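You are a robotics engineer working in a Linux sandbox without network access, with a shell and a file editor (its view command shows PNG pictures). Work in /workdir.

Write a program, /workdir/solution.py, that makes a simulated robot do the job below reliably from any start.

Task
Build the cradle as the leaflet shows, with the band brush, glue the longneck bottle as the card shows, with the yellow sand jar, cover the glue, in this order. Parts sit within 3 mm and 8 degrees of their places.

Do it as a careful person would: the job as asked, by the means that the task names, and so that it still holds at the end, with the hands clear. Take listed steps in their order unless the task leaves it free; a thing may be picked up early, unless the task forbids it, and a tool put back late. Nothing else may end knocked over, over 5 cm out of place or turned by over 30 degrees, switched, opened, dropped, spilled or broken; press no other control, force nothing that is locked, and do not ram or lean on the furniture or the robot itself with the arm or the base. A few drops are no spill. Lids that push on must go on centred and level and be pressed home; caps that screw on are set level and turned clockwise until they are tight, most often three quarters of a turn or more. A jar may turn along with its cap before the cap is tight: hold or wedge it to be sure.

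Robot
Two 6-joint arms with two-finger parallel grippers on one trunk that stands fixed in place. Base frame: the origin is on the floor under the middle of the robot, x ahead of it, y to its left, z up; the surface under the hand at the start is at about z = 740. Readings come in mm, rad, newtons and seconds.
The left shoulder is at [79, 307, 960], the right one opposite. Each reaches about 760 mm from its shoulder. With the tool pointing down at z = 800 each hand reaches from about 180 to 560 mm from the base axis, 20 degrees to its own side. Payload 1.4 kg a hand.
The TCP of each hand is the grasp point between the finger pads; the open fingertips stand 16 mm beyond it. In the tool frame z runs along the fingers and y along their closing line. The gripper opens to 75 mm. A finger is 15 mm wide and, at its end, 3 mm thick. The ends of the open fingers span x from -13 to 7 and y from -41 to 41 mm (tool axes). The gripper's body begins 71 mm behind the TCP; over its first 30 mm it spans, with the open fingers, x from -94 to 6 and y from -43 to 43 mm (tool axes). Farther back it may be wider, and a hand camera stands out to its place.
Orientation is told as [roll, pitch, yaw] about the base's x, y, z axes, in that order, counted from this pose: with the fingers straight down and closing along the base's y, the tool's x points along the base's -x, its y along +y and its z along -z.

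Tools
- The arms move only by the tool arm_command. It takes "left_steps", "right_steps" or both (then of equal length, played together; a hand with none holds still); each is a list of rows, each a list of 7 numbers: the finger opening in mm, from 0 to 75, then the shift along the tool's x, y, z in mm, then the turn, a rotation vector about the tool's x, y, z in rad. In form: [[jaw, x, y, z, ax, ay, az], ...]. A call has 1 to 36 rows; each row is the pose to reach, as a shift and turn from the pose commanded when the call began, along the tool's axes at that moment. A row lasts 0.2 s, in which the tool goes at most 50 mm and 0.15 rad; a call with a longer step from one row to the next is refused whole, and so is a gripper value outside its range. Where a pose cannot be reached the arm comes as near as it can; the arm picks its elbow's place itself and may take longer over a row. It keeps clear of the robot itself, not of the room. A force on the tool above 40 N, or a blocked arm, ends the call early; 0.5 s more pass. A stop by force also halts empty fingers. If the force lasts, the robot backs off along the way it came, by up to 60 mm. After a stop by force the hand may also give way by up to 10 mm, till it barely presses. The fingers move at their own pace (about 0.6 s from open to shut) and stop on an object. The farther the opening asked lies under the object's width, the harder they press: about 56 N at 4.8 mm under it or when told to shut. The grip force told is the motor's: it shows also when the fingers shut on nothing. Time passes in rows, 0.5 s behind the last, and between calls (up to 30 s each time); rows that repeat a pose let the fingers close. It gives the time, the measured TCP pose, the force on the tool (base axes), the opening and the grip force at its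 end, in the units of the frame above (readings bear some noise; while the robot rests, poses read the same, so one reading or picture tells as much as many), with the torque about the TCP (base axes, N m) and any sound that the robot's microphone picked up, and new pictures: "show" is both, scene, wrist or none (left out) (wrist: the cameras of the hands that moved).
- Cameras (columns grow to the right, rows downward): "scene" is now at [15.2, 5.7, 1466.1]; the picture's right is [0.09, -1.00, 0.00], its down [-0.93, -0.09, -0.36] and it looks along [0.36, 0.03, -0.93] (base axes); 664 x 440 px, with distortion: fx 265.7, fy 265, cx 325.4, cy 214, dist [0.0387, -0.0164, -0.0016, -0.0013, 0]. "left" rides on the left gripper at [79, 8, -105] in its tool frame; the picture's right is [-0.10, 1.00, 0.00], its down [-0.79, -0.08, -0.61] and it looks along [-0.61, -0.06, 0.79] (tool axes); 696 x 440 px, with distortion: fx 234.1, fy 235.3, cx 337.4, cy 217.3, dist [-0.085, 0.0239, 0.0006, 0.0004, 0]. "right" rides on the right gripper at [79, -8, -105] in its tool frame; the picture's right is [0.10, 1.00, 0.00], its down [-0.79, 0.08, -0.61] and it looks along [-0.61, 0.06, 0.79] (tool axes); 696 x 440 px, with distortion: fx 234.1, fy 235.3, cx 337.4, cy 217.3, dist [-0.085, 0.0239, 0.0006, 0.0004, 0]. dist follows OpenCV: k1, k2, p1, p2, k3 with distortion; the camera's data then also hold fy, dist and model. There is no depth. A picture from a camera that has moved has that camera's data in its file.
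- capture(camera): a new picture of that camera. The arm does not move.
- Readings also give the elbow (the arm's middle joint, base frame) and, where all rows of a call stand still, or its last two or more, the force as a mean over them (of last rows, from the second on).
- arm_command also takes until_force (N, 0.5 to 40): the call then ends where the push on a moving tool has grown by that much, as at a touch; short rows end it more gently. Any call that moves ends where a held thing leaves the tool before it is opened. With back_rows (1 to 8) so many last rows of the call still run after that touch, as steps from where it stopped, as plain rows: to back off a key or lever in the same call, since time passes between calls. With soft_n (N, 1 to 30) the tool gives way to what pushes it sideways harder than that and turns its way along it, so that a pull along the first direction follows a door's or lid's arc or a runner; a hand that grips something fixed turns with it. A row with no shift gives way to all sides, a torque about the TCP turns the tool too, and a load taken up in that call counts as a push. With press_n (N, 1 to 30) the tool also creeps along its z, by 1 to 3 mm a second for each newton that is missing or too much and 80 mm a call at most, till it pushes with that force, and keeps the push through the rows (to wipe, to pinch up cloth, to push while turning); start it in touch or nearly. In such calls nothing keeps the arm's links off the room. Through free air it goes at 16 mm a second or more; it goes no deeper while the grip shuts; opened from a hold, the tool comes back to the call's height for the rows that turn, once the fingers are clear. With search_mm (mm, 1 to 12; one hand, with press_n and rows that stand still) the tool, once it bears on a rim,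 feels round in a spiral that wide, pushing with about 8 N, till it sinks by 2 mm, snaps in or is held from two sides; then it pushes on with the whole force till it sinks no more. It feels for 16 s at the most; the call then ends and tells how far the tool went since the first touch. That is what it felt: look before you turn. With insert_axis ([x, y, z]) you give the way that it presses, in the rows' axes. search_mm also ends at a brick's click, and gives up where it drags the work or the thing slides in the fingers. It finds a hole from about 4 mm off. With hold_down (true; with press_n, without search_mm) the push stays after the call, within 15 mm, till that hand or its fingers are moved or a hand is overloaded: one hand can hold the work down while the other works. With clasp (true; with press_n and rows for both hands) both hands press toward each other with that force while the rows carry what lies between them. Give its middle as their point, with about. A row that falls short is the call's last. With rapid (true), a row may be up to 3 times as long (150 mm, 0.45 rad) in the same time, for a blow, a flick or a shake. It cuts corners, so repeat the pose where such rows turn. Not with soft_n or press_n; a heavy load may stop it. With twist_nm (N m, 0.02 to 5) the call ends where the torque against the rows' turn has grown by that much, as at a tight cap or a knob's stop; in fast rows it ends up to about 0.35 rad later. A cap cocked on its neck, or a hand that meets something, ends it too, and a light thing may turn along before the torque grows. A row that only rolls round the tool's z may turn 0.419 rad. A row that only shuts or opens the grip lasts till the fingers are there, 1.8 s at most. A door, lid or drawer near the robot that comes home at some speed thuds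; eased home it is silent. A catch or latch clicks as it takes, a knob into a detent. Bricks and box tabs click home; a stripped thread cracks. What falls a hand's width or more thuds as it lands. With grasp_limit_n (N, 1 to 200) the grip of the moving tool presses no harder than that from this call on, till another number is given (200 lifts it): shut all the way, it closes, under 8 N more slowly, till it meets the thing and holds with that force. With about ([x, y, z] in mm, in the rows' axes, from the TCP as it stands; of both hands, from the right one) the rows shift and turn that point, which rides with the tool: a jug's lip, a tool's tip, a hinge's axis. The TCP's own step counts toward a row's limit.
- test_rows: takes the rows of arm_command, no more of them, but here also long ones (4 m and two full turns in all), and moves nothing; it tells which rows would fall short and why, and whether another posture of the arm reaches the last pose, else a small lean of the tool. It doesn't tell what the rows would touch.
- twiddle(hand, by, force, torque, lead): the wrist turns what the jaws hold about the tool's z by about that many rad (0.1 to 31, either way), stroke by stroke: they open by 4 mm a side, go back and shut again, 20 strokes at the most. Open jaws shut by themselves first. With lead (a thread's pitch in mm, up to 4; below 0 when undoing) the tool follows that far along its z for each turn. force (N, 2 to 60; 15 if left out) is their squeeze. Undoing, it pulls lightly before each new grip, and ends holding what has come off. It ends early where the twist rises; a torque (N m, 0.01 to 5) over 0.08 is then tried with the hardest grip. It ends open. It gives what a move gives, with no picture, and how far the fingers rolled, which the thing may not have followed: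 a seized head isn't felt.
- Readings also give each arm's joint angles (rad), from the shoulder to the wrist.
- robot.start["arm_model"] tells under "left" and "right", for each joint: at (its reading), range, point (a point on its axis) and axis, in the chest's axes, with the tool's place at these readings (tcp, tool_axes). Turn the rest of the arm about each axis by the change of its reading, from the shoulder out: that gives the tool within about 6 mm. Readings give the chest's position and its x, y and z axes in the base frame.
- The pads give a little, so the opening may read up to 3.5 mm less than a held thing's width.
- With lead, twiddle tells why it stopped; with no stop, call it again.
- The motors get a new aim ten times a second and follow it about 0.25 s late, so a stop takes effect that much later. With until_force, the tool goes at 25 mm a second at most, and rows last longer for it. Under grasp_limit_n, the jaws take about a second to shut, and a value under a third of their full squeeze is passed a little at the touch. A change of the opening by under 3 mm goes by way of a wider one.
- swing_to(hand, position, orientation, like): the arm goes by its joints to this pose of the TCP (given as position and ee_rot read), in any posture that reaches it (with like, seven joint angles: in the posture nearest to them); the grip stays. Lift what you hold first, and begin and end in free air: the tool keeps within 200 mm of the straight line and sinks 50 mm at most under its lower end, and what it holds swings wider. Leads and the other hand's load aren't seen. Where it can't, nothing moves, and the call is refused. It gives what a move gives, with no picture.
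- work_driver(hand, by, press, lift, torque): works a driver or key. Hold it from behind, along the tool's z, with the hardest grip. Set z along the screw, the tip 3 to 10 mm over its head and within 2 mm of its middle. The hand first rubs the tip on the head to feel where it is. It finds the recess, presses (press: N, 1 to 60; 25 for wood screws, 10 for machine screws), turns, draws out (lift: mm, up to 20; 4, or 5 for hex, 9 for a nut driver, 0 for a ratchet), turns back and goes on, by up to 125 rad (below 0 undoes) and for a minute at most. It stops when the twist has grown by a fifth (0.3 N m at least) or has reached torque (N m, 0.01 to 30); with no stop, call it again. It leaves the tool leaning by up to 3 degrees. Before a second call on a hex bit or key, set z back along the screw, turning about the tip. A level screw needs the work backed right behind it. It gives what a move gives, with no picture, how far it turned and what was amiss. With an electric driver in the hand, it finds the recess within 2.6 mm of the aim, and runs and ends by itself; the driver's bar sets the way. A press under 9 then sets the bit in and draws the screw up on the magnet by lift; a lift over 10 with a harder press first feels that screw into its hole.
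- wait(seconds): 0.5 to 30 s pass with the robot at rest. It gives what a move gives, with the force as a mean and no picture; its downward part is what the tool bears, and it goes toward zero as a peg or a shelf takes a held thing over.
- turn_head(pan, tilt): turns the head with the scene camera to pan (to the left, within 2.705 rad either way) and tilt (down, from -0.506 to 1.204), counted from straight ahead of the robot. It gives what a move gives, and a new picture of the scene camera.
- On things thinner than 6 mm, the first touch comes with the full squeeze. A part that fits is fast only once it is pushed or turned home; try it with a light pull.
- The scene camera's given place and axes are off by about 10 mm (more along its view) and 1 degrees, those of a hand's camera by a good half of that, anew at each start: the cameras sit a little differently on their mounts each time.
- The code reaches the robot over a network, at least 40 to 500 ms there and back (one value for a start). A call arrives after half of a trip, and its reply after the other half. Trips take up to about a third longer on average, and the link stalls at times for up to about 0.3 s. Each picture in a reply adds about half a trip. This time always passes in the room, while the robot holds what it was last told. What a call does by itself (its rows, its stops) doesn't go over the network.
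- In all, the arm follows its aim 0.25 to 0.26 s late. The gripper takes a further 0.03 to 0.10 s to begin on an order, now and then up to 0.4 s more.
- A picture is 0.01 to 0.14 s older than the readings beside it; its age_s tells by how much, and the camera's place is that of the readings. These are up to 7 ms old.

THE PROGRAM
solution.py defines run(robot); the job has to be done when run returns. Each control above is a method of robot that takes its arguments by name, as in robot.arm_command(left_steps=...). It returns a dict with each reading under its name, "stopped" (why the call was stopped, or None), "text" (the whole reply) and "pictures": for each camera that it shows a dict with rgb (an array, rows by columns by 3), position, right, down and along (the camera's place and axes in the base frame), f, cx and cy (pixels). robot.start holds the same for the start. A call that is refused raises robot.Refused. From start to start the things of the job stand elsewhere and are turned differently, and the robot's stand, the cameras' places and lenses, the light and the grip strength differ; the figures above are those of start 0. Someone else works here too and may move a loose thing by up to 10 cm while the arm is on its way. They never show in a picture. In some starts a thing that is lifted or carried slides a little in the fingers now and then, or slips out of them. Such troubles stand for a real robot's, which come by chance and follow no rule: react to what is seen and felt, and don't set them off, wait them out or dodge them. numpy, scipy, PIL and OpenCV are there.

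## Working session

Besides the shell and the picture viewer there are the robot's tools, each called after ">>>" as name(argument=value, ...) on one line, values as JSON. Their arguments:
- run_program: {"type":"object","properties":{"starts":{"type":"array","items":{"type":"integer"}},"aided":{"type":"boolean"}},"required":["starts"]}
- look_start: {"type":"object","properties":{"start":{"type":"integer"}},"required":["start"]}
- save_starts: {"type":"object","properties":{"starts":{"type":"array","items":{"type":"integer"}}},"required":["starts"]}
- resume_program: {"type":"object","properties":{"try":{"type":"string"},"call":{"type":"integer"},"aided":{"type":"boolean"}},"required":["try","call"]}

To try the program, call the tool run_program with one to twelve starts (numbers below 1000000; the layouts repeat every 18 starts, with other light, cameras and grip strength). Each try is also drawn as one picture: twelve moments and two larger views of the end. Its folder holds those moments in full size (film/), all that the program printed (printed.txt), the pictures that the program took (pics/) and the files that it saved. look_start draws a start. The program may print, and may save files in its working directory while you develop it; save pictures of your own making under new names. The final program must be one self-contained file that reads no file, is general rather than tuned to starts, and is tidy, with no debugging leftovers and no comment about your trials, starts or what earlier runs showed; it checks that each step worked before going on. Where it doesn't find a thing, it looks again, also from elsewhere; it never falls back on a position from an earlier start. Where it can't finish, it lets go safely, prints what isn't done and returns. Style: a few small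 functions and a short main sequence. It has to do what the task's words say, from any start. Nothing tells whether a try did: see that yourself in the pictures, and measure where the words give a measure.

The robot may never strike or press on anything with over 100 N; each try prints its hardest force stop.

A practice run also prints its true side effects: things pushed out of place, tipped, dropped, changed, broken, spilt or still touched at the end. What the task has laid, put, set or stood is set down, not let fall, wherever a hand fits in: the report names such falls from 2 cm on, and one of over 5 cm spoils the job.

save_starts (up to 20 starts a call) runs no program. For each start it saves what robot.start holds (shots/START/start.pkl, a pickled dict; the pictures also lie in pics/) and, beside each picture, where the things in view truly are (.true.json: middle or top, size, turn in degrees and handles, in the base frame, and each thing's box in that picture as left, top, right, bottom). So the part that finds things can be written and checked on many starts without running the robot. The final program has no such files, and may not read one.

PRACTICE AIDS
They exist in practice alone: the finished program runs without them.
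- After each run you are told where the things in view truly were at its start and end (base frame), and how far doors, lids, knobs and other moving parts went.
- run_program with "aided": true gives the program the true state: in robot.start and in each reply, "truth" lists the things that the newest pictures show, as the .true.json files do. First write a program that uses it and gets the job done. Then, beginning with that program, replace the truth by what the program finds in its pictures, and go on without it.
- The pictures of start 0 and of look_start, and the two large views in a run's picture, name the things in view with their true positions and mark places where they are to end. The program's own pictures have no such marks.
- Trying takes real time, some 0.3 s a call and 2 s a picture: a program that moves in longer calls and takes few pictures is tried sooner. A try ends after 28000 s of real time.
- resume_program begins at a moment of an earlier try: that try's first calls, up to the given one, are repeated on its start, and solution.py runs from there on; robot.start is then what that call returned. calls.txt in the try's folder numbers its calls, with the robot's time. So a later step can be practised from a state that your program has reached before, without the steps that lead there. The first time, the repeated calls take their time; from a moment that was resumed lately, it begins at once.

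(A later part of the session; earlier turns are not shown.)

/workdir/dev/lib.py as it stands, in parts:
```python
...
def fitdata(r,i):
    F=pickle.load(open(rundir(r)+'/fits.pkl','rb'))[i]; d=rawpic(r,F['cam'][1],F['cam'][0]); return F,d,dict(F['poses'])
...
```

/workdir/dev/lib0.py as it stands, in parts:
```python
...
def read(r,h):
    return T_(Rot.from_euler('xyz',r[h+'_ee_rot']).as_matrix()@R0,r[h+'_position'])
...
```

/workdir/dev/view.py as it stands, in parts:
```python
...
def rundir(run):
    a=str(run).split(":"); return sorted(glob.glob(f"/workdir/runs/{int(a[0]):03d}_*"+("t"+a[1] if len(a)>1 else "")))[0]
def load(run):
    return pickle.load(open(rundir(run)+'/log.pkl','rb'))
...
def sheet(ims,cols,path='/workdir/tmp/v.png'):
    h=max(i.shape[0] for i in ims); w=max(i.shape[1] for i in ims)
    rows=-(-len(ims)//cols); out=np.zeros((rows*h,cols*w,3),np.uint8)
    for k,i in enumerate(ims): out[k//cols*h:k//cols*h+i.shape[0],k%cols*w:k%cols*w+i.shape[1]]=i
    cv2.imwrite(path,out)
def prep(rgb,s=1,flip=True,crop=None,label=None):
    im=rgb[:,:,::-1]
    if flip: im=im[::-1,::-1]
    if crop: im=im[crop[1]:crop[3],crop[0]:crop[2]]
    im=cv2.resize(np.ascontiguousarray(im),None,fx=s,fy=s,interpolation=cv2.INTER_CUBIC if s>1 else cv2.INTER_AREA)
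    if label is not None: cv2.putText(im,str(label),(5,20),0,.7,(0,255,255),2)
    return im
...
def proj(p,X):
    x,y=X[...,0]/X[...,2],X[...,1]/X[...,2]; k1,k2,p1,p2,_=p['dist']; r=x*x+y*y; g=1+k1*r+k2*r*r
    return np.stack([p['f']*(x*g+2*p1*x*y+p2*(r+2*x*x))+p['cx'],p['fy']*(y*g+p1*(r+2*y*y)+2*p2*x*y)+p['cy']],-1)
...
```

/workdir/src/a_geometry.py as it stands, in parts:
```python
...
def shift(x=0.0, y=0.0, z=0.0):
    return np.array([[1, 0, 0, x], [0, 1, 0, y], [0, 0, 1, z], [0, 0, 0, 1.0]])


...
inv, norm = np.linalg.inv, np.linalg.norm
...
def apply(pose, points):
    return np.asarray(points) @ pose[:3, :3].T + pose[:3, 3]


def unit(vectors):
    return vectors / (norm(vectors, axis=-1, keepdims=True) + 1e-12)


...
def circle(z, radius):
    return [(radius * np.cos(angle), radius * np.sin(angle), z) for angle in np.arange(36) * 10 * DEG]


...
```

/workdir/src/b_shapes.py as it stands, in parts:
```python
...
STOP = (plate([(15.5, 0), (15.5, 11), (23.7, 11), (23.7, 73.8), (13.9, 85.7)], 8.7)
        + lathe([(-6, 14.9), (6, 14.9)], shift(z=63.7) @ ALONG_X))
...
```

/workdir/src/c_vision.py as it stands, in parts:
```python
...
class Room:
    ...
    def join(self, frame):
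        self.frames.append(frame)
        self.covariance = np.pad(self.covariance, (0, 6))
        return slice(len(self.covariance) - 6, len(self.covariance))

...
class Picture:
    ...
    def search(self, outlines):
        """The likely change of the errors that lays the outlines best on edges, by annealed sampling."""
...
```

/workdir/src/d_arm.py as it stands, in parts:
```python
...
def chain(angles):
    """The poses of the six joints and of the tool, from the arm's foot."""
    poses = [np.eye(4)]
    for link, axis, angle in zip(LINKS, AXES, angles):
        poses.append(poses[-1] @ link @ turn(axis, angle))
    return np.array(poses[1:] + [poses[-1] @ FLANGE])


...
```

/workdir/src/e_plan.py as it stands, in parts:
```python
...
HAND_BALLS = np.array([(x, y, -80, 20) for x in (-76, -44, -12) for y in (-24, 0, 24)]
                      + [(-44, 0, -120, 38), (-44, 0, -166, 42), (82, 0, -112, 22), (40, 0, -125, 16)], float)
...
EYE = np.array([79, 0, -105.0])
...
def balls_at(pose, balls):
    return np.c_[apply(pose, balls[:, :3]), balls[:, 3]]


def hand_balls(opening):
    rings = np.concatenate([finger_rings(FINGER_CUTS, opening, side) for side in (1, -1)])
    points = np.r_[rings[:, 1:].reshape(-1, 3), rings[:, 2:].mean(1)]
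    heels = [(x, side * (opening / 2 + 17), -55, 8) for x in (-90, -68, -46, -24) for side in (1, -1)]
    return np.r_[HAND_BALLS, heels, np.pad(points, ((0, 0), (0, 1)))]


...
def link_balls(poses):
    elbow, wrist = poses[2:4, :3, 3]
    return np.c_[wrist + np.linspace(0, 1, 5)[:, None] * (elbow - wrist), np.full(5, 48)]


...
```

```bash
cd /workdir; cat dev/debug.py; ls runs/033_start165 | head -40 | tr '\n' ' '; cat dev/lib.py | head -40
```

```text
# ======================================================= DEBUG
import pickle, os, time, sys, traceback
np.set_printoptions(suppress=True, linewidth=200, precision=2)
FITS={}; LOG=[]; NFIT=[0]; TRUTH={}
NAMES={'bed':'cradle bed','cheek':'roller cheek','roller':'rubber roller','end stop':'end stop','fork':'neck fork','pan':'catch pan','guard':'sand guard','bottle':'longneck bottle','crank':'crank cork','brush':'band brush','sand jar':'yellow sand jar','glue jar':'glue jar','parts tray':'cradle parts tray','bottle tray':'bottle and brush tray'}
CENTRE={'bed':(0,0,-8),'cheek':(0,0,21),'roller':(0,0,0),'end stop':(0,0,43),'fork':(0,0,34.5),'pan':(0,0,11),'guard':(0,0,48),'bottle':(114,0,0),'crank':(37,12,0),'brush':(0,0,0),'sand jar':(0,0,39),'glue jar':(0,0,47),'parts tray':(0,0,21),'bottle tray':(0,0,21)}
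class Spy:
    def __init__(s,robot): s._r=robot; s.start=robot.start; s.Refused=robot.Refused; s.n=0; s.t=robot.start.get('time_s',0); s.keep(robot.start,'start',{}); globals()['SPY']=s
    def keep(s,r,name,k):
        s.t=r.get('time_s',s.t)
        if r.get('truth'): TRUTH['now']=r['truth']
        LOG.append(dict({a:b for a,b in r.items() if a!='pictures'},call=name,args=k,n=s.n))
        extra={a:b for a,b in r.items() if not a.startswith(('left_','right_','chest','head','left joints','right joints')) and a not in('time_s','text','pictures','truth') and b}
        if extra and name!='start': print(f'   [{s.n} t={s.t:.0f}]',name,extra)
    def __getattr__(s,name):
        f=getattr(s._r,name)
        def g(**k):
            if time.time()-T0>CAPS['wall']: print('Not done: wall time'); raise Abort()
            s.n+=1; r=f(**k); s.keep(r,name,k); return r
        return g
def truth_error(thing):
    if thing.name not in NAMES: return ''
    c=apply(thing.pose,CENTRE[thing.name]); T=[np.array(t['centre'])-c for t in TRUTH.get('now',[]) if t['name']==NAMES[thing.name]]
    return min(T,key=norm).round(1) if T else ''
def draw(pic,name,label=''):
    s=2; im=cv2.resize(np.ascontiguousarray(pic.rgb[:,:,::-1]),None,fx=s,fy=s,interpolation=cv2.INTER_CUBIC)
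    if getattr(pic,'last',None):
        for p,g,c in zip(*pic.last[:3]): cv2.circle(im,tuple(np.int32(((p+.5)*s-.5)*8)),7,(0,255,0) if c>.3 and abs(g)<1 else (255,0,255),-1,cv2.LINE_AA,3)
    if pic.camera.name=='camera': im=np.ascontiguousarray(im[::-1,::-1])
    cv2.imwrite(name,im,[cv2.IMWRITE_JPEG_QUALITY,88])
_fit=Picture.fit
def fit(self,*things,**k):
    t=time.process_time(); self.last=None; rel=inv(self.camera.pose)@things[0].pose
    r=_fit(self,*things,**k); NFIT[0]+=1
    d=to_step(inv(rel)@inv(self.camera.pose)@things[0].pose); d[3:]/=DEG
    print(f'  fit{NFIT[0]} [{SPY.n} t={SPY.t:.0f}]','+'.join(t.name for t in things[:2]),len(things),f'{self.last[3]:.2f}' if self.last else None,'' if r else 'FAIL','moved',d.round(1),'truth',truth_error(things[0]))
    FITS[NFIT[0]]=dict(call=SPY.n,cam=getattr(self,'who',None),camera=self.camera.pose,poses=[(f.name,f.pose) for f in self.room.frames if isinstance(f,Thing)])
    draw(self,f'fit{NFIT[0]:03d}.jpg'); return r
Picture.fit=fit
_send=Arm.send
def send(self,aims,beside=None,**k):
    m0=self.motors.copy(); r=_send(self,aims,beside,**k)
    LOG[-1].update(hand=self.name,aims=np.array(aims),before=m0,motors=self.motors.copy(),wanted=getattr(self,'wanted',None),sense=getattr(self,'sense',None),held=self.held and self.held.name,tool=self.tool.pose,caller=[f.name for f in traceback.extract_stack()[-6:-1]])
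    return r
Arm.send=send
def rel(a,b):
    d=to_step(inv(a)@b); d[3:]/=DEG; return d.round(2)
def checkpoint(b,name):
    F=b.room.frames
    st=dict(cov=b.room.covariance,frames=[(f.name,f.local,F.index(f.parent) if f.parent else None,getattr(f,'lost',False)) for f in F],arms=[dict({k:getattr(a,k) for k in('aim','jaw','friction','haven','sweep')},readings=a.joints.readings,held=F.index(a.held) if a.held else None) for a in (b.left,b.right)],extra={k:v for k,v in b.__dict__.items() if isinstance(v,(np.ndarray,float,int)) or k in("glued","sanded")})
    pickle.dump(st,open(f'ck_{name}.pkl','wb'))
def restore(b,path):
    st=pickle.load(open(path,'rb')); F=b.room.frames; b.room.covariance=np.pad(st['cov'],(0,6*len(F)-len(st['cov']))); b.__dict__.update(st['extra'])
    b.fixtures.solid += block(-200, 2000, b.table_corners[1, 1], 2000, 0, 2000).unmarked()
    for f,(n,l,p,lost) in zip(F,st['frames']): assert f.name==n; f.local=l; f.parent=None if p is None else F[p]; f.lost=lost
    for a,s in zip((b.left,b.right),st['arms']): a.joints.readings=s.pop('readings'); h=s.pop('held'); a.held=None if h is None else F[h]; a.__dict__.update(s)
_run=globals().get('run')
def run(robot):
    so=sys.stdout
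    if not globals().get('FAKE'): sys.stdout=open('out.txt','w',buffering=1)
    print('threads',THREADS)
    try: (globals().get('experiment') or _run)(Spy(robot))
    except Abort: pass
    except Exception: traceback.print_exc(file=sys.stdout)
    finally: pickle.dump(FITS,open('fits.pkl','wb')); pickle.dump(LOG,open('log.pkl','wb')); print('END calls',SPY.n,'t',SPY.t,'cpu',round(time.process_time()),'wall',round((time.time()-T0)/60)); sys.stdout=so
def tr(*names): return [(t['name'][:9],t['centre'],t.get('yaw')) for t in TRUTH['now'] if any(n in t['name'] for n in names)]
def snap(arm,name):
    p=arm.look(); cv2.imwrite(name+'.png',p.rgb[::-1,::-1,::-1]); return p
_look=Arm.look
def look(self): p=_look(self); p.who=(self.name,SPY.n); return p
Arm.look=look
def truth_in_bed(b):
    T={t['name']:t for t in TRUTH.get('now',[])}; o=[]
    for n in ('longneck bottle','crank cork'):
        if n in T and 'cradle bed' in T: B=T['cradle bed']; o.append(((np.array(T[n]['centre'])-(*B['centre'][:2],809))@b.bed.pose[:3,:3]).round(1))
    return o
def view(b,y,r,d):
    R=b.right; bed=b.bed; R.jaw=20; sp=Space(R,opening=20)
    views=[(abs(dd-d)/20+abs(rr-r)/15+abs(wrapped(yy-y))/30,bed.pose@shift(44,0,53)@rz(yy)@ry(rr-90)@shift(z=dd)@ry(a)@DOWN@shift(*-EYE)) for yy in range(0,360,15) for rr in (30,40,50,60,70,80) for dd in (120,140,160,180,210) for a in (10,22)]
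    travel(R,easiest(views,sp.strain,'see')); print('eye',apply(inv(bed.pose),R.camera.place))

TROUBLES=[0,0]; CAPS=dict(step=5,total=11,wall=110*60); T0=time.time()
class Abort(Exception): pass
def troubled(b):
    print('   at',[f'{f.name}:{f.lineno}' for f in traceback.extract_tb(sys.exc_info()[2])[1:]],'call',SPY.n)
    TROUBLES[0]+=1; TROUBLES[1]+=1
    if TROUBLES[0]>=CAPS['step'] or TROUBLES[1]>=CAPS['total']: print('Not done: aborted'); raise Abort()
_persist=persist
def persist(b,step,*a):
    TROUBLES[0]=0; globals()['B']=b; print('=====',step.__name__,a[0].name if a else '',f'[{SPY.n} t={SPY.t:.0f}] cpu',round(time.process_time()),'wall',round((time.time()-T0)/60,1))
    if not globals().get('FAKE'): checkpoint(b,str(SPY.n))
    return _persist(b,step,*a)
def one_thread():
    import ctypes
    o=[{k:v for k,v in os.environ.items() if 'THREAD' in k}]
        L=ctypes.CDLL(path)
        for n in ('openblas_set_num_threads','openblas_set_num_threads64_','scipy_openblas_set_num_threads64_','scipy_openblas_set_num_threads'):
            if hasattr(L,n): o.append(getattr(L,n.replace('set_','get_'))()); getattr(L,n)(1)
    return o
try: THREADS=one_thread()
except Exception as e: THREADS=e
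calls.txt ck_0.pkl ck_104.pkl ck_133.pkl ck_163.pkl ck_194.pkl ck_226.pkl ck_257.pkl ck_289.pkl ck_29.pkl ck_320.pkl ck_382.pkl ck_384.pkl ck_48.pkl ck_552.pkl ck_74.pkl film film.png fit001.jpg fit002.jpg fit003.jpg fit004.jpg fit005.jpg fit006.jpg fit007.jpg fit008.jpg fit009.jpg fit010.jpg fit011.jpg fit012.jpg fit013.jpg fit014.jpg fit015.jpg fit016.jpg fit017.jpg fit018.jpg fit019.jpg fit020.jpg fit021.jpg fit022.jpg import sys; sys.path.insert(0,'/workdir/dev')
from view import *
import json
exec(''.join(open(f).read()+'\n' for f in sorted(glob.glob('/workdir/src/*.py'))))
np.set_printoptions(suppress=True,precision=1,linewidth=200)
def fitpic(r,i,s=1,crop=None): return prep(cv2.imread(f'{rundir(r)}/fit{i:03d}.jpg')[:,:,::-1],s/2,False,crop and [2*c for c in crop],i)
def snappic(r,n,s=1,crop=None): return prep(cv2.imread(f'{rundir(r)}/{n}.png')[:,:,::-1],s,False,crop,n)
def rawpic(r,n,cam):
    calls=[x['n'] for x in load(r) if x['args'].get('show') or x['call'] in('turn_head','capture')]
    nums=sorted({int(os.path.basename(f).split('_')[0]) for f in glob.glob(rundir(r)+'/pics/*.png')})
    n=nums[len(nums)-len(calls)+calls.index(n)]
    d=json.load(open(f'{rundir(r)}/pics/{n:03d}_{cam}.json')); d['rgb']=cv2.imread(f'{rundir(r)}/pics/{n:03d}_{cam}.png')[:,:,::-1]; return d

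def fitdata(r,i):
    F=pickle.load(open(rundir(r)+'/fits.pkl','rb'))[i]; d=rawpic(r,F['cam'][1],F['cam'][0]); return F,d,dict(F['poses'])
def unwrap(r,i,s=3):
    "rows: crank roll at which this line is on top (0..360), columns: length 140..195"
    F,d,P=fitdata(r,i); xs=np.arange(140,195,1/s); th=np.arange(0,360,1.)*DEG; X,T=np.meshgrid(xs,th); R=np.interp(X,(142,152,162,184.7,208),(20.7,18,17,15.2,13.2))
    N=np.stack([0*T,np.sin(T),np.cos(T)],-1); V=inv(F['camera'])@P['bottle']; Q=apply(V,N*R[...,None]+X[...,None]*[1,0,0]); c=-(unit(Q)*(N@V[:3,:3].T)).sum(2)
    uv=proj(d,Q).astype(np.float32); return cv2.remap(np.ascontiguousarray(d['rgb'][:,:,::-1]),uv[...,0],uv[...,1],cv2.INTER_CUBIC),c
def coat(r,L):
    U=[unwrap(r,i) for i in L]; k=np.argmax([c.mean(1) for _,c in U],0); im=np.array([U[j][0][n]*(U[j][1][n].mean()>.3) for n,j in enumerate(k)],np.uint8)
    for t in range(0,360,30): cv2.putText(im,str(t),(0,t+8),0,.3,(0,255,255))
    return im
import re
def lines(r): return open(rundir(r)+'/out.txt').read().split('\n')
def bestfit(r,name,k=0):
    "fit number of the best candidate before the k-th spot line of this thing"
    L=lines(r); i=[n for n,l in enumerate(L) if l.startswith('   spot '+name)][k]; c=[]
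    for j in range(i-1,0,-1):
        if not L[j].startswith(('   agreement','  fit')): break
        if L[j].startswith('   agreement'): c.append((float(L[j].split(name)[1].split()[0]),int(re.match(r'  fit(\d+)',L[j-1])[1]),L[j]))
    print(r,max(c)); return max(c)[1]
def around(r,i,name,half=70,s=2,raw=False):
    F,d,P=fitdata(r,i); c={'glue jar':(0,0,50),'crank':(37,12,0),'bottle':(200,0,0),'cheek':(0,0,15)}.get(name,(0,0,10))
    Q=[apply(inv(F['camera'])@p,c) for n,p in F['poses'] if n==name]; u,v=np.array(d['rgb'].shape[1::-1])-proj(d,min(Q,key=norm))
    u=int(np.clip(u,half,696-half)); v=int(np.clip(v,half,440-half)); crop=[u-half,v-half,u+half,v+half]
    return prep(d['rgb'],s,True,crop,i) if raw else fitpic(r,i,s,crop)
```

```bash
cd /workdir; cat > dev/selfhit.py <<'E'
from lib import *
rows=[]
for d in sorted(glob.glob('/workdir/runs/0[23]*_start*')):
    try: L=pickle.load(open(d+'/log.pkl','rb'))
    except Exception: continue
    last=-9
    for x in L:
        for k,v in x.items():
            if 'out of reach' in k and "robot's body" in v and 'aims' in x and k.split()[0]==x['hand']:
                if x['n']-last<5: last=x['n']; continue
                last=x['n']
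                r=int(re.search(r'row (\d+)',v)[1]); A=x['aims']; 
                if len(A)>36: 
                    nrow=len(x['args'][x['hand']+'_steps'])
                    if nrow<36: A=A[-nrow:]
                a=A[min(r-1,len(A)-1)]; side=1 if x['hand']=='left' else -1
                P=shift(60,300*side,900)@chain(a); jaw=x['args'][x['hand']+'_steps'][0][0]
                balls=np.r_[link_balls(P),balls_at(P[-1],hand_balls(jaw))]
                sh=norm((P[4]-P[0])[:2,3])-95; upa=norm(balls[5:,None,:3]-np.linspace(*P[1:3,:3,3],6),axis=2).min()-75
                def dist(b,lo,hi): o=np.maximum(lo-b[:,:3],b[:,:3]-hi); return norm(np.maximum(o,0),axis=1)+np.minimum(o.max(1),0)-b[:,3]
                d1=dist(balls,np.array([-200,-430,0]),np.array([155,430,897])); d2=dist(balls,np.array([-200,-100,0]),np.array([45,100,1600]))
                print(d[-12:],x['n'],x['hand'][0],f'{r}/{len(A)}',re.search(r'by ([\d.]+)',v)[1],x['caller'][-4:-1],' '.join(f'{q:.2f}' for q in a),'tcp',P[-1,:3,3].round(),'eye',apply(P[-1],EYE).round(),'wr',P[3,:3,3].round(),f'sh{sh:.0f} up{upa:.0f} stand{d1.min():.0f}#{d1.argmin()} trunk{d2.min():.0f}#{d2.argmin()}')
E
cd dev; python3 selfhit.py | sed "s/'//g; s/\. / /g; s/  */ /g" | cut -c1-230
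```

```text
(no output)
```

```bash
cd /workdir/dev; python3 - <<'E'
from lib import *
L=load('33:165') if False else pickle.load(open('/workdir/runs/033_start165/log.pkl','rb'))
x=L[581]; print({k:(v if len(str(v))<200 else '...') for k,v in x.items()})
E
cat view.py | head -20
```

```text
{'stopped': None, 'text': '...', 'time_s': 1267.0, 'left_position': [213.9, 392.6, 987.1], 'left_ee_rot': [0.03, 0.014, 0.023], 'left_wrist_force': [0.3, -0.3, -0.7], 'left_wrist_torque': [0.01, -0.02, 0.0], 'left_gripper_width': 75.0, 'left_finger_force': 0.1, 'left_joint angles': [-0.419, -0.202, 0.0, 1.981, 1.363, 1.602, -0.396], 'left_elbow': [30.1, 287.2, 1219.0], 'right_position': [261.0, -200.6, 865.3], 'right_ee_rot': [-0.073, 0.97, 1.89], 'right_wrist_force': [0.6, 1.1, -0.1], 'right_wrist_torque': [-0.02, 0.05, 0.02], 'right_gripper_width': 61.8, 'right_finger_force': 0.2, 'right_joint angles': [1.063, 0.628, 0.0, 2.068, 1.173, 2.285, -0.583], 'right_elbow': [144.9, -147.1, 1173.9], 'right hand out of reach, approached as far as the arm can': "row 1 (row 1: the arm would meet the robot's body; short by 22.0 mm and 0.122 rad)", "right joints allow a turn about the tool's z of": [2.443, 0.0], 'chest position': [-0.2, -0.0, 960.0], 'chest axes': [[1.0, 0.0, 0.0], [0.0, 1.0, 0.0], [0.0, 0.0, 1.0]], 'head pan, tilt': [0.0, 1.051], 'truth': '...', 'call': 'arm_command', 'args': '...', 'n': 581}
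import pickle, numpy as np, cv2, sys, glob
import os
if os.path.exists("/workdir/tmp/v.png"): os.remove("/workdir/tmp/v.png")
def rundir(run):
    a=str(run).split(":"); return sorted(glob.glob(f"/workdir/runs/{int(a[0]):03d}_*"+("t"+a[1] if len(a)>1 else "")))[0]
def load(run):
    return pickle.load(open(rundir(run)+'/log.pkl','rb'))
def pics(run):
    return [(c,p,r) for r in load(run) for c,p in r.get('pictures',{}).items()]
def sheet(ims,cols,path='/workdir/tmp/v.png'):
    h=max(i.shape[0] for i in ims); w=max(i.shape[1] for i in ims)
    rows=-(-len(ims)//cols); out=np.zeros((rows*h,cols*w,3),np.uint8)
    for k,i in enumerate(ims): out[k//cols*h:k//cols*h+i.shape[0],k%cols*w:k%cols*w+i.shape[1]]=i
    cv2.imwrite(path,out)
def prep(rgb,s=1,flip=True,crop=None,label=None):
    im=rgb[:,:,::-1]
    if flip: im=im[::-1,::-1]
    if crop: im=im[crop[1]:crop[3],crop[0]:crop[2]]
    im=cv2.resize(np.ascontiguousarray(im),None,fx=s,fy=s,interpolation=cv2.INTER_CUBIC if s>1 else cv2.INTER_AREA)
    if label is not None: cv2.putText(im,str(label),(5,20),0,.7,(0,255,255),2)
```

```bash
cd /workdir/dev; python3 - <<'E'
s=open('selfhit.py').read()
s=s.replace("    for x in L:\n","    for x,y in zip(L,L[1:]):\n        if 'aims' not in x and y['call']=='swing_to': x=dict(y,**x)\n")
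open('selfhit.py','w').write(s)
E
python3 selfhit.py | sed "s/'//g; s/\. / /g; s/  */ /g" | cut -c1-230; python3 - <<'E'
from lib import *
L=load('33:165')
for x in L[578:584]: print(x['n'],x['call'],x['time_s'],x['right_position'],x['right_joint angles'],x.get('caller'),x.get('stopped'))
np.set_printoptions(precision=2); print(L[582]['aims'],L[582]['before'],L[582]['args'])
E
```

```text
030_start128 84 r 14/21 24.0 [bring, face, travel] 0.84 -1.01 0.81 -0.16 -0.55 -0.20 tcp [ 160 -307 986.] eye [ 42 -337 1035.] wr [ 77 -281 1208.] sh-44 up-40 stand58#48 trunk127#15
030_start129 149 r 13/14 3.0 [bring, face, travel] 0.37 -0.98 1.01 -0.81 0.50 0.42 tcp [ 206 -176 969.] eye [ 136 -287 973.] wr [ 105 -283 1160.] sh5 up-20 stand56#16 trunk115#24
030_start130 117 r 12/13 12.0 [bring, face, travel] -0.45 -1.05 0.97 -0.42 0.81 0.90 tcp [ 200 -259 971.] eye [ 98 -342 971.] wr [ 87 -313 1171.] sh-30 up-32 stand54#16 trunk62#4
030_start130 127 r 12/13 4.0 [bring, face, travel] -0.50 -1.02 0.95 -0.39 0.84 0.97 tcp [ 202 -264 974.] eye [ 100 -347 974.] wr [ 92 -317 1175.] sh-26 up-27 stand57#16 trunk54#4
030_start142 139 l 19/19 12.0 [fetch, grasp, travel] 0.75 0.09 0.93 -1.00 0.04 0.81 tcp [213 409 805.] eye [217 329 909.] wr [ 222 452 1046.] sh125 up75 stand17#24 trunk186#4
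030_start142 148 r 11/14 16.0 [bring, face, travel] 0.16 -1.01 0.91 -0.54 0.54 0.47 tcp [ 186 -211 978.] eye [ 102 -310 994.] wr [ 94 -294 1184.] sh-17 up-30 stand70#47 trunk122#24
030_start142 157 r 11/14 12.0 [bring, face, travel] 0.12 -1.00 0.90 -0.52 0.57 0.52 tcp [ 187 -214 980.] eye [ 103 -313 995.] wr [ 96 -296 1186.] sh-16 up-28 stand72#47 trunk125#24
030_start142 166 r 11/14 12.0 [bring, face, travel] 0.12 -1.00 0.90 -0.52 0.57 0.52 tcp [ 187 -213 980.] eye [ 103 -313 995.] wr [ 96 -296 1186.] sh-16 up-28 stand72#47 trunk125#24
030_start142 181 r 11/14 13.0 [bring, face, travel] 0.12 -1.00 0.90 -0.52 0.56 0.51 tcp [ 186 -213 980.] eye [ 102 -313 995.] wr [ 95 -296 1186.] sh-16 up-28 stand72#47 trunk125#24
030_start142 190 r 11/14 12.0 [bring, face, travel] 0.12 -1.00 0.90 -0.52 0.56 0.51 tcp [ 187 -213 980.] eye [ 103 -313 995.] wr [ 96 -296 1186.] sh-16 up-28 stand72#47 trunk125#24
031_start144 230 r 16/21 8.0 [bring, face, travel] 0.74 -0.86 1.01 -0.77 -0.02 0.28 tcp [ 201 -193 935.] eye [ 123 -290 977.] wr [ 113 -252 1156.] sh20 up-25 stand24#48 trunk108#22
031_start144 240 r 13/17 3.0 [bring, face, travel] 0.50 -0.74 0.97 -0.78 0.29 0.34 tcp [ 204 -184 933.] eye [ 132 -285 974.] wr [ 143 -255 1157.] sh38 up-22 stand29#48 trunk119#27
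031_start145 147 r 17/27 17.0 [bring, face, travel] 1.31 -0.67 0.75 -0.24 -0.54 -0.25 tcp [ 159 -225 981.] eye [ 68 -292 1047.] wr [ 87 -199 1207.] sh21 up-22 stand51#48 trunk57#15
031_start145 157 r 12/18 13.0 [bring, face, travel] 1.17 -0.67 0.85 -0.45 -0.74 -0.74 tcp [ 195 -212 964.] eye [ 67 -231 989.] wr [ 102 -201 1182.] sh32 up-15 stand56#48 trunk63#15
031_start145 166 r 9/16 9.0 [bring, face, travel] 0.67 -0.64 0.81 -0.52 -0.33 -0.24 tcp [ 209 -238 955.] eye [ 96 -262 1016.] wr [ 149 -229 1190.] sh45 up-13 stand56#48 trunk118#0
031_start145 202 r 25/32 8.0 [bring, face, travel] 1.91 -0.36 -0.09 -0.39 -0.68 -1.08 tcp [ 39 -12 1199.] eye [ -58 -102 1197.] wr [ 19 -184 1367.] sh83 up180 stand262#4 trunk-71#27
031_start147 261 r 11/13 9.0 [bring, face, travel] -0.20 -0.50 0.91 -0.66 0.86 0.54 tcp [ 234 -222 946.] eye [ 140 -311 967.] wr [ 200 -328 1150.] sh66 up-17 stand50#16 trunk131#4
031_start152 123 l 6/6 4.0 [release, let_go, slide] -1.22 0.89 -0.33 -1.16 0.39 0.53 tcp [ 294 -217 832.] eye [ 186 -148 861.] wr [ 218 -136 1049.] sh411 up239 stand3#16 trunk44#4
032_start161 543 r 21/21 3.0 [grasp, approach, travel] 1.04 0.53 0.57 -0.47 -0.64 0.58 tcp [ 251 -209 863.] eye [ 233 -186 991.] wr [222 -26 998.] sh180 up79 stand9#18 trunk67#4
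032_start165 168 l 12/12 14.0 [pick_up, grasp, travel] -0.95 0.26 0.71 -0.95 -0.01 -0.94 tcp [231 121 806.] eye [257 195 912.] wr [ 221 75 1046.] sh180 up135 stand11#5 trunk82#3
033_start160 138 l 11/12 7.0 [pick_up, grasp, travel] 0.74 0.05 0.93 -0.99 0.04 0.80 tcp [218 410 811.] eye [218 328 914.] wr [ 222 448 1053.] sh125 up74 stand21#13 trunk178#4
033_start165 170 l 14/14 12.0 [pick_up, grasp, travel] -0.95 0.25 0.72 -0.96 0.02 -0.96 tcp [235 124 808.] eye [261 196 914.] wr [ 220 78 1047.] sh178 up137 stand11#5 trunk83#3
033_start165 581 r 1/16 22.0 [pick_jar, grasp, travel] 1.04 0.56 0.51 -0.33 -0.64 0.52 tcp [ 249 -212 880.] eye [ 233 -177 1006.] wr [228 -16 998.] sh186 up74 stand15#18 trunk67#4
033_start180 36 r 7/9 11.0 [pick_up, grasp, slide] 1.19 0.84 -0.20 -0.62 0.03 0.07 tcp [207 71 797.] eye [187 -3 903.] wr [ 227 116 1036.] sh352 up162 stand0#27 trunk48#4
033_start180 69 r 4/4 4.0 [pick_up, grasp, travel] 1.19 0.80 -0.26 -0.50 0.00 0.09 tcp [212 66 831.] eye [191 -5 939.] wr [ 229 118 1070.] sh353 up144 stand4#27 trunk46#4
033_start180 105 r 3/4 4.0 [pick_up, grasp, travel] 1.19 0.80 -0.27 -0.49 0.00 0.12 tcp [212 70 835.] eye [193 -4 942.] wr [ 226 119 1074.] sh353 up144 stand3#27 trunk44#4
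033_start180 141 r 4/4 5.0 [pick_up, grasp, travel] 1.18 0.80 -0.26 -0.50 0.00 0.03 tcp [211 66 830.] eye [185 -3 939.] wr [ 230 117 1069.] sh352 up143 stand3#27 trunk47#4
033_start180 177 r 4/8 8.0 [pick_up, grasp, slide] 1.17 0.83 -0.21 -0.59 0.03 0.05 tcp [213 68 804.] eye [190 -5 912.] wr [ 236 114 1043.] sh352 up158 stand7#27 trunk51#4
578 arm_command 1259.0 [218.9, -475.7, 976.1] [-0.693, -0.016, 0.0, 1.862, 1.293, 1.607, -0.681] ['free_jar', 'move_aside', 'park', 'travel', 'follow'] None
579 arm_command 1264.1 [261.9, -198.8, 865.0] [1.063, 0.628, 0.0, 2.065, 1.173, 2.281, -0.597] ['pick_jar', 'grasp', 'approach', 'travel', 'follow'] None
580 arm_command 1265.0 [262.2, -198.8, 865.2] [1.063, 0.628, 0.0, 2.065, 1.173, 2.285, -0.597] ['grasp', 'approach', 'look', 'look', 'rest'] None
581 arm_command 1267.0 [261.0, -200.6, 865.3] [1.063, 0.628, 0.0, 2.068, 1.173, 2.285, -0.583] None None
582 swing_to 1267.9 [261.2, -200.7, 865.3] [1.061, 0.628, 0.0, 2.068, 1.173, 2.285, -0.585] ['pour_sand', 'pick_jar', 'grasp', 'travel', 'follow'] None
583 arm_command 1269.2 [261.1, -200.7, 865.3] [1.061, 0.628, 0.0, 2.068, 1.173, 2.285, -0.585] ['run', 'persist', 'persist', 'get_clear', 'rest'] None
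[[ 1.04  0.56  0.51 -0.33 -0.64  0.52]
 [ 1.01  0.47  0.52 -0.28 -0.59  0.47]
 [ 0.98  0.38  0.53 -0.23 -0.54  0.42]
 [ 0.96  0.29  0.54 -0.2  -0.51  0.4 ]
 [ 0.94  0.25  0.54 -0.23 -0.56  0.48]
 [ 0.97  0.36  0.51 -0.26 -0.59  0.56]
 [ 0.97  0.42  0.51 -0.28 -0.62  0.64]
 [ 0.98  0.48  0.51 -0.3  -0.66  0.71]
 [ 0.99  0.54  0.5  -0.33 -0.69  0.79]
 [ 0.99  0.6   0.5  -0.35 -0.72  0.87]
 [ 1.    0.66  0.5  -0.38 -0.75  0.9 ]
 [ 1.01  0.71  0.49 -0.43 -0.75  0.81]
 [ 1.02  0.73  0.49 -0.48 -0.72  0.72]
 [ 1.04  0.75  0.48 -0.52 -0.71  0.65]
 [ 1.05  0.77  0.48 -0.54 -0.71  0.6 ]
 [ 1.06  0.78  0.48 -0.55 -0.71  0.59]] [ 1.06  0.63  0.49 -0.4  -0.71  0.6 ] {'hand': 'right', 'position': [261.2307329594379, -200.0388500087837, 865.5622253114974], 'orientation': [-0.07490018798843068, 0.9692035484083803, 1.888696687619766]}
```

```bash
cd /workdir/dev; python3 - <<'E'
from lib import *
L=load('33:165')
for x in L[578:612]:
    T={t['name']:t for t in x.get('truth') or []}
    print(x['n'],x['right_position'],np.round(x['right_wrist_force']),(x.get('caller') or [''])[-2:],[ (n[:5],T[n]['centre']) for n in ('end stop','cradle bed') if n in T], [k[:20] for k in x if 'reach' in k]) if x['n'] in (580,590,592,593,594,596,598,600,602) else 0
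print(os.listdir(rundir('33:165')+'/film'))
E
```

```text
580 [262.2, -198.8, 865.2] [-0.  0.  1.] ['look', 'rest'] [('end s', [276.0, -65.0, 789.0]), ('cradl', [341.0, 56.0, 748.0])] []
590 [263.8, -198.5, 865.3] [ 1. -1.  0.] ['look', 'rest'] [('end s', [276.0, -65.0, 789.0]), ('cradl', [341.0, 56.0, 748.0])] []
592 [267.8, -197.6, 824.0] [-1. -1.  1.] ['look', 'rest'] [('end s', [276.0, -65.0, 789.0]), ('cradl', [341.0, 56.0, 748.0])] []
593 [280.5, -220.4, 803.5] [-3.  2.  2.] ['slide', 'follow'] [('end s', [278.0, -70.0, 791.0]), ('cradl', [341.0, 56.0, 748.0])] []
594 [280.7, -220.3, 803.5] [-3.  3.  3.] ['look', 'rest'] [('end s', [278.0, -70.0, 791.0]), ('cradl', [341.0, 56.0, 748.0])] []
596 [276.3, -216.9, 808.9] [-1.  0.  2.] ['slide', 'follow'] [('end s', [275.0, -69.0, 789.0]), ('cradl', [341.0, 56.0, 748.0])] []
598 [276.4, -217.7, 810.1] [-1.  1.  2.] ['slide', 'follow'] [('end s', [275.0, -69.0, 789.0]), ('cradl', [341.0, 56.0, 748.0])] []
600 [280.2, -219.3, 806.3] [-3.  4.  3.] ['slide', 'follow'] [('end s', [276.0, -70.0, 789.0]), ('cradl', [341.0, 56.0, 748.0])] []
602 [280.3, -218.9, 805.9] [-2.  2.  5.] ['slide', 'follow'] [('end s', [276.0, -70.0, 789.0]), ('cradl', [341.0, 56.0, 748.0])] []
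['06_567s.png', '04_266s.png', '08_847s.png', '02_134s.png', '05_398s.png', '10_1234s.png', '01_60s.png', '00_0s.png', '03_183s.png', '07_701s.png', '11_1448s.png', '09_994s.png']
```

View /workdir/runs/033_start165/film.png

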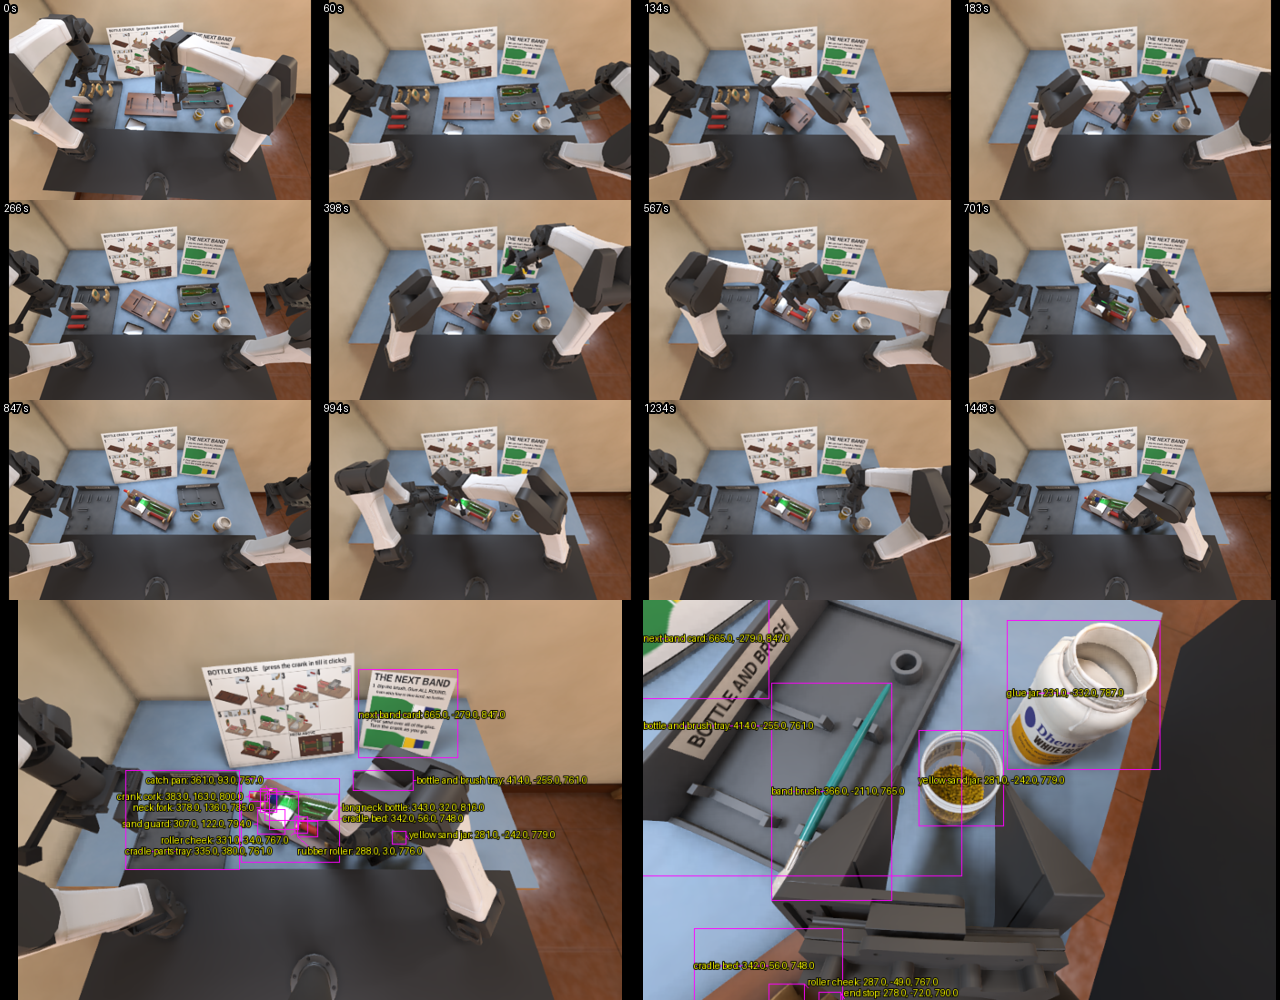

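```bash
cd /workdir/dev; cat ../src/b_shapes.py; python3 - <<'E'
from lib import *
L=load('33:165'); F=pickle.load(open(rundir('33:165')+'/fits.pkl','rb'))
for i,n in ((421,592),(422,594),(422,596),(422,598),(422,600)):
    P=dict(F[i]['poses']); T=L[n]['tool']
    pts=apply(inv(T)@P['end stop'],STOP.points)
    B=hand_balls(61.8); d=norm(pts[:,None]-B[:,:3],axis=2)-B[:,3]; k=np.unravel_index(d.argmin(),d.shape)
    print(n,'clear',d.min().round(1),'pt',pts[k[0]],'ball',B[k[1]], 'top corners',apply(inv(T)@P['end stop'],[(0,-23,86),(0,23,86)]).tolist() and apply(inv(T)@P['end stop'],[(-5,-23,86),(-5,23,86)]).round().tolist())
print(P['end stop'][:3,3],P['sand jar'][:3,3],P['bed'][:3,3])
E
```

```text
# ---------------------------------------------------------------- the things of the job

ALONG_X = ry(90)
SLOTS = [(-136.6, 0, 9.6, 32.5), (-117.6, 0, 9.6, 70.6), (-24.6, 0, 9.6, 70.6),
         (42.1, 0, 63.2, 105.5), (42.1, 62.1, 74.7, 5.3), (89.1, 0, 9.6, 48.5)]
BED = sum((mark(oblong(x - dx / 2, x + dx / 2, y - dy / 2, y + dy / 2, 0)) for x, y, dx, dy in SLOTS),
          block(-150, 150, -72, 72, -16, 0))
CHEEK = plate([(34.5, 0), (34.5, 10.8), (44.9, 10.8), (44.9, 39.1), (41.8, 41.7), (29.9, 41.7), (27.5, 37.5),
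               (27.5, 26.6), (20.4, 26.6), (20.4, 32.3), (18.8, 35.6), (10, 28.8)], 8.7)
FORK = plate([(23.7, 0), (23.7, 11), (29.8, 11), (29.8, 65.4), (27.2, 69), (17.7, 69), (13.8, 55.9), (6.3, 48.4)], 8.7)
STOP = (plate([(15.5, 0), (15.5, 11), (23.7, 11), (23.7, 73.8), (13.9, 85.7)], 8.7)
        + lathe([(-6, 14.9), (6, 14.9)], shift(z=63.7) @ ALONG_X))
GUARD = plate([(37.1, 0), (37.1, 88.3), (29.2, 95.9)], 4.7)
ROLLER = lathe([(-41, 10), (-40, 11), (40, 11), (41, 10)], ALONG_X) + lathe([(-54.4, 2.5), (54.4, 2.5)], ALONG_X)
PAN = loft([[(26 * np.sign(np.cos(q)) + radius * np.cos(q + a), 47 * np.sign(np.sin(q)) + radius * np.sin(q + a), z)
             for q in np.arange(45, 360, 90) * DEG for a in np.arange(-45, 46, 30) * DEG]
            for z, radius in ((0, 5), (22, 5), (2, 3.5))]).hollow(1, 1)
BOTTLE = (lathe([(0, 27.5), (4, 30.2), (118, 30.2), (128, 27.8), (142, 20.7)], ALONG_X, 80)
          + lathe([(142, 20.7), (152, 18), (162, 17), (184.7, 15.2)], ALONG_X, 179)
          + lathe([(151, 18.4), (153, 18)], ALONG_X)
          + lathe([(184.7, 15.1), (208, 13.2)], ALONG_X) + lathe([(208, 13.1), (227.5, 13.1)], ALONG_X))
CRANK = (lathe([(0, 7.5), (2, 9), (14.2, 9)], ALONG_X) + lathe([(14.2, 11.8), (40.7, 11.8)], ALONG_X)
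         + block(40.7, 48.3, -8.9, 36, -7.1, 7.1) + lathe([(48.3, 6.8), (72.2, 6.8), (73.7, 5.3)], shift(y=27.2) @ ALONG_X))
BRUSH = (lathe([(-91.5, 2), (-88, 3.6), (-82, 4.7), (-77, 4.3), (-73.3, 3)], ALONG_X) + lathe([(-73.3, 2.9), (-51.5, 3.3)], ALONG_X)
         + lathe([(-51.5, 3.4), (-35, 3.8), (-10, 3.8), (20, 3.5), (70, 2.5), (91, 1.8)], ALONG_X))
GLUE_JAR = (lathe([(0, 31), (5, 32.1), (45, 31.6), (60.5, 33.4), (77, 33.6), (81, 24.3)], crease=80)
            + lathe([(82, 24.3), (93.6, 24.3)], crease=179).see_through() + mark(circle(93.6, 22.2)))
SAND_JAR = lathe([(0, 21), (3, 22.8), (62, 22.8), (68, 21.5), (77.3, 21.6)], crease=70) + mark(circle(77.3, 19.4))


def tray(half_depth):
    return (block(-130, 130, -half_depth, half_depth, 0, 10.5).see_through().hollow(4.3, 6)
            + block(-130, 130, half_depth - 5.3, half_depth, 6, 42)
            + mark(oblong(-125.7, 125.7, 4.3 - half_depth, half_depth - 4.3, 10.5)))


def sign(half_width, height, lean):
    """A sheet that leans back from its foot on the y axis, with the room behind it."""
    depth = height * np.tan(lean * DEG)
    wedge = loft([[(0, y, 0), (depth, y, height), (depth + 25, y, 0)] for y in (-half_width, half_width)])
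    steps = [block(share * depth, depth + 25, -half_width, half_width, 0, (share + 0.1) * height).boxes for share in np.arange(10) / 10]
    face = wedge.edges[:, :2, 0].max(1) < depth + 1
    return Solid(wedge.edges[face], wedge.sharp[face], wedge.triangles, steps)


# Sections of a finger: z, its back and front in x, its inner and outer face in y.
FINGER = np.array([(-60, -66, 8.9, 2.3, 23.4), (-49.5, -64.5, 5.9, 3.4, 23.1), (-12.2, -30.3, 5.7, 1, 7.6),
                   (1.5, -18.2, 5.6, 0.2, 5.2), (15.4, -5.7, 5.4, 0.2, 2.8)])


def finger_rings(sections, opening, side):
    half = 0.504 * opening
    return np.array([[(back, half + inner, z), (front, half + inner, z), (front, half + outer, z),
                      (back, half + inner + 1.5, z)][::side] for z, back, front, inner, outer in sections]) * (1, side, 1)


def gripper(opening):
    return sum((loft(finger_rings(FINGER, opening, side), 179) for side in (1, -1)),
               block(-94, 8, -60, 60, -200, -58).unmarked())

592 clear 13.6 pt [-92.  -47.5 -97.9] ball [-76. -24. -80.  20.] top corners [[-75.0, -48.0, -129.0], [-55.0, -78.0, -100.0]]
594 clear 22.0 pt [ -74.4  -49.4 -135.3] ball [ -44.    0. -120.   38.] top corners [[-73.0, -51.0, -156.0], [-53.0, -80.0, -126.0]]
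596 clear 20.4 pt [ -75.3  -48.3 -130.3] ball [ -44.    0. -120.   38.] top corners [[-74.0, -50.0, -151.0], [-54.0, -79.0, -121.0]]
598 clear 21.3 pt [ -75.9  -48.7 -131.2] ball [ -44.    0. -120.   38.] top corners [[-75.0, -50.0, -152.0], [-55.0, -79.0, -122.0]]
600 clear 22.6 pt [ -74.   -50.7 -134.4] ball [ -44.    0. -120.   38.] top corners [[-73.0, -52.0, -155.0], [-52.0, -81.0, -125.0]]
[288.6 -64.4 746.2] [ 289.3 -242.4  740.3] [354.2  55.5 756. ]
```

```bash
cd /workdir/dev; cat > wrist.py <<'E'
from lib import *
def motors(x,name):
    q,side=x[name+'_joint angles'],1 if name=='left' else -1
    return np.array([-side * q[0], q[1], q[3] - np.pi / 2, q[4] - np.pi / 2, side * (q[5] - np.pi / 2), side * q[6]])
C=[]
for r in ('33:165','33:157','33:181'):
    L=load(r); F=pickle.load(open(rundir(r)+'/fits.pkl','rb')); seen=set()
    for i,f in F.items():
        if not f['cam'] or f['cam'] in seen: continue
        seen.add(f['cam']); o='left' if f['cam'][0]=='right' else 'right'; n=f['cam'][1]
        T=[x['tool'] for x in L[:n+1] if x.get('hand')==o]
        if not T: continue
        P=chain(motors(L[n],o)); P=T[-1]@inv(P[-1])@P
        v=apply(inv(f['camera']),P[4,:3,3]); 
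        if v[2]>100 and abs(v[0])<v[2]*1.1 and abs(v[1])<v[2]*.65 and norm(v)<380:
            d=unit(P[4,:3,3]-f['camera'][:3,3]); C.append((r,i,P,abs(d@P[4,:3,0]),norm(v),L[n][o+'_gripper_width']))
print(len(C)); C.sort(key=lambda c:c[3])
ims=[]
for r,i,P,a,dd,w in C[:3]+C[-1:]:
    f,d,_=fitdata(r,i); im=np.ascontiguousarray(d['rgb']); V=inv(f['camera'])
    for b in np.r_[link_balls(P)[:2],balls_at(P[-1],HAND_BALLS[9:])]:
        c=apply(V,b[:3]); e1=unit(np.cross(c,[0,1,0])); e2=unit(np.cross(c,e1)); t=np.linspace(0,6.28,30)
        pts=c+b[3]*(np.outer(np.cos(t),e1)+np.outer(np.sin(t),e2))
        if pts[:,2].min()>40: cv2.polylines(im,[np.int32(proj(d,pts))],True,(0,255,0),1)
    for k,col in ((0,(255,0,0)),(1,(255,255,0))):
        for s in (20,40,60,80): cv2.circle(im,tuple(np.int32(proj(d,apply(V@P[4],np.eye(3)[k]*s)))),2,col,-1)
    ims.append(prep(im,1,True,None,f'{a:.2f}'))
sheet(ims,2)
E
python3 wrist.py
```

```text
108
```

View /workdir/tmp/v.png

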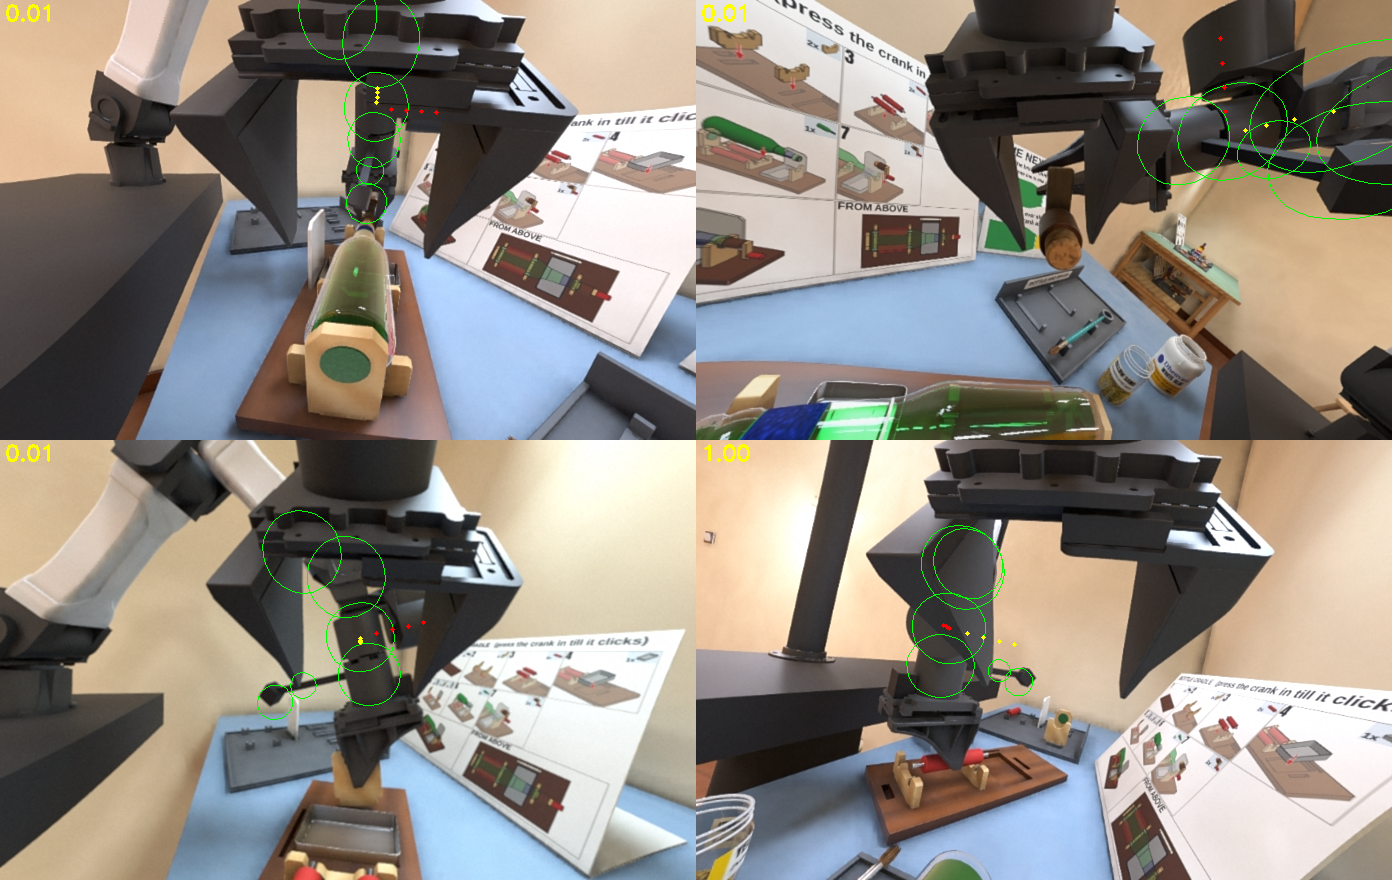

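```bash
cd /workdir/dev; sed -i 's/abs(v\[0\])<v\[2\]\*1.1 and abs(v\[1\])<v\[2\]\*.65 and norm(v)<380/v[2]*.65<abs(v[0])<v[2]*1.3 and abs(v[1])<v[2]*.6 and norm(v)<450/; s/C\[:3\]+C\[-1:\]/C[1:9:2]/; s/(20,40,60,80)/(20,40,60,80,100,120)/' wrist.py; python3 wrist.py
```

```text
12
```

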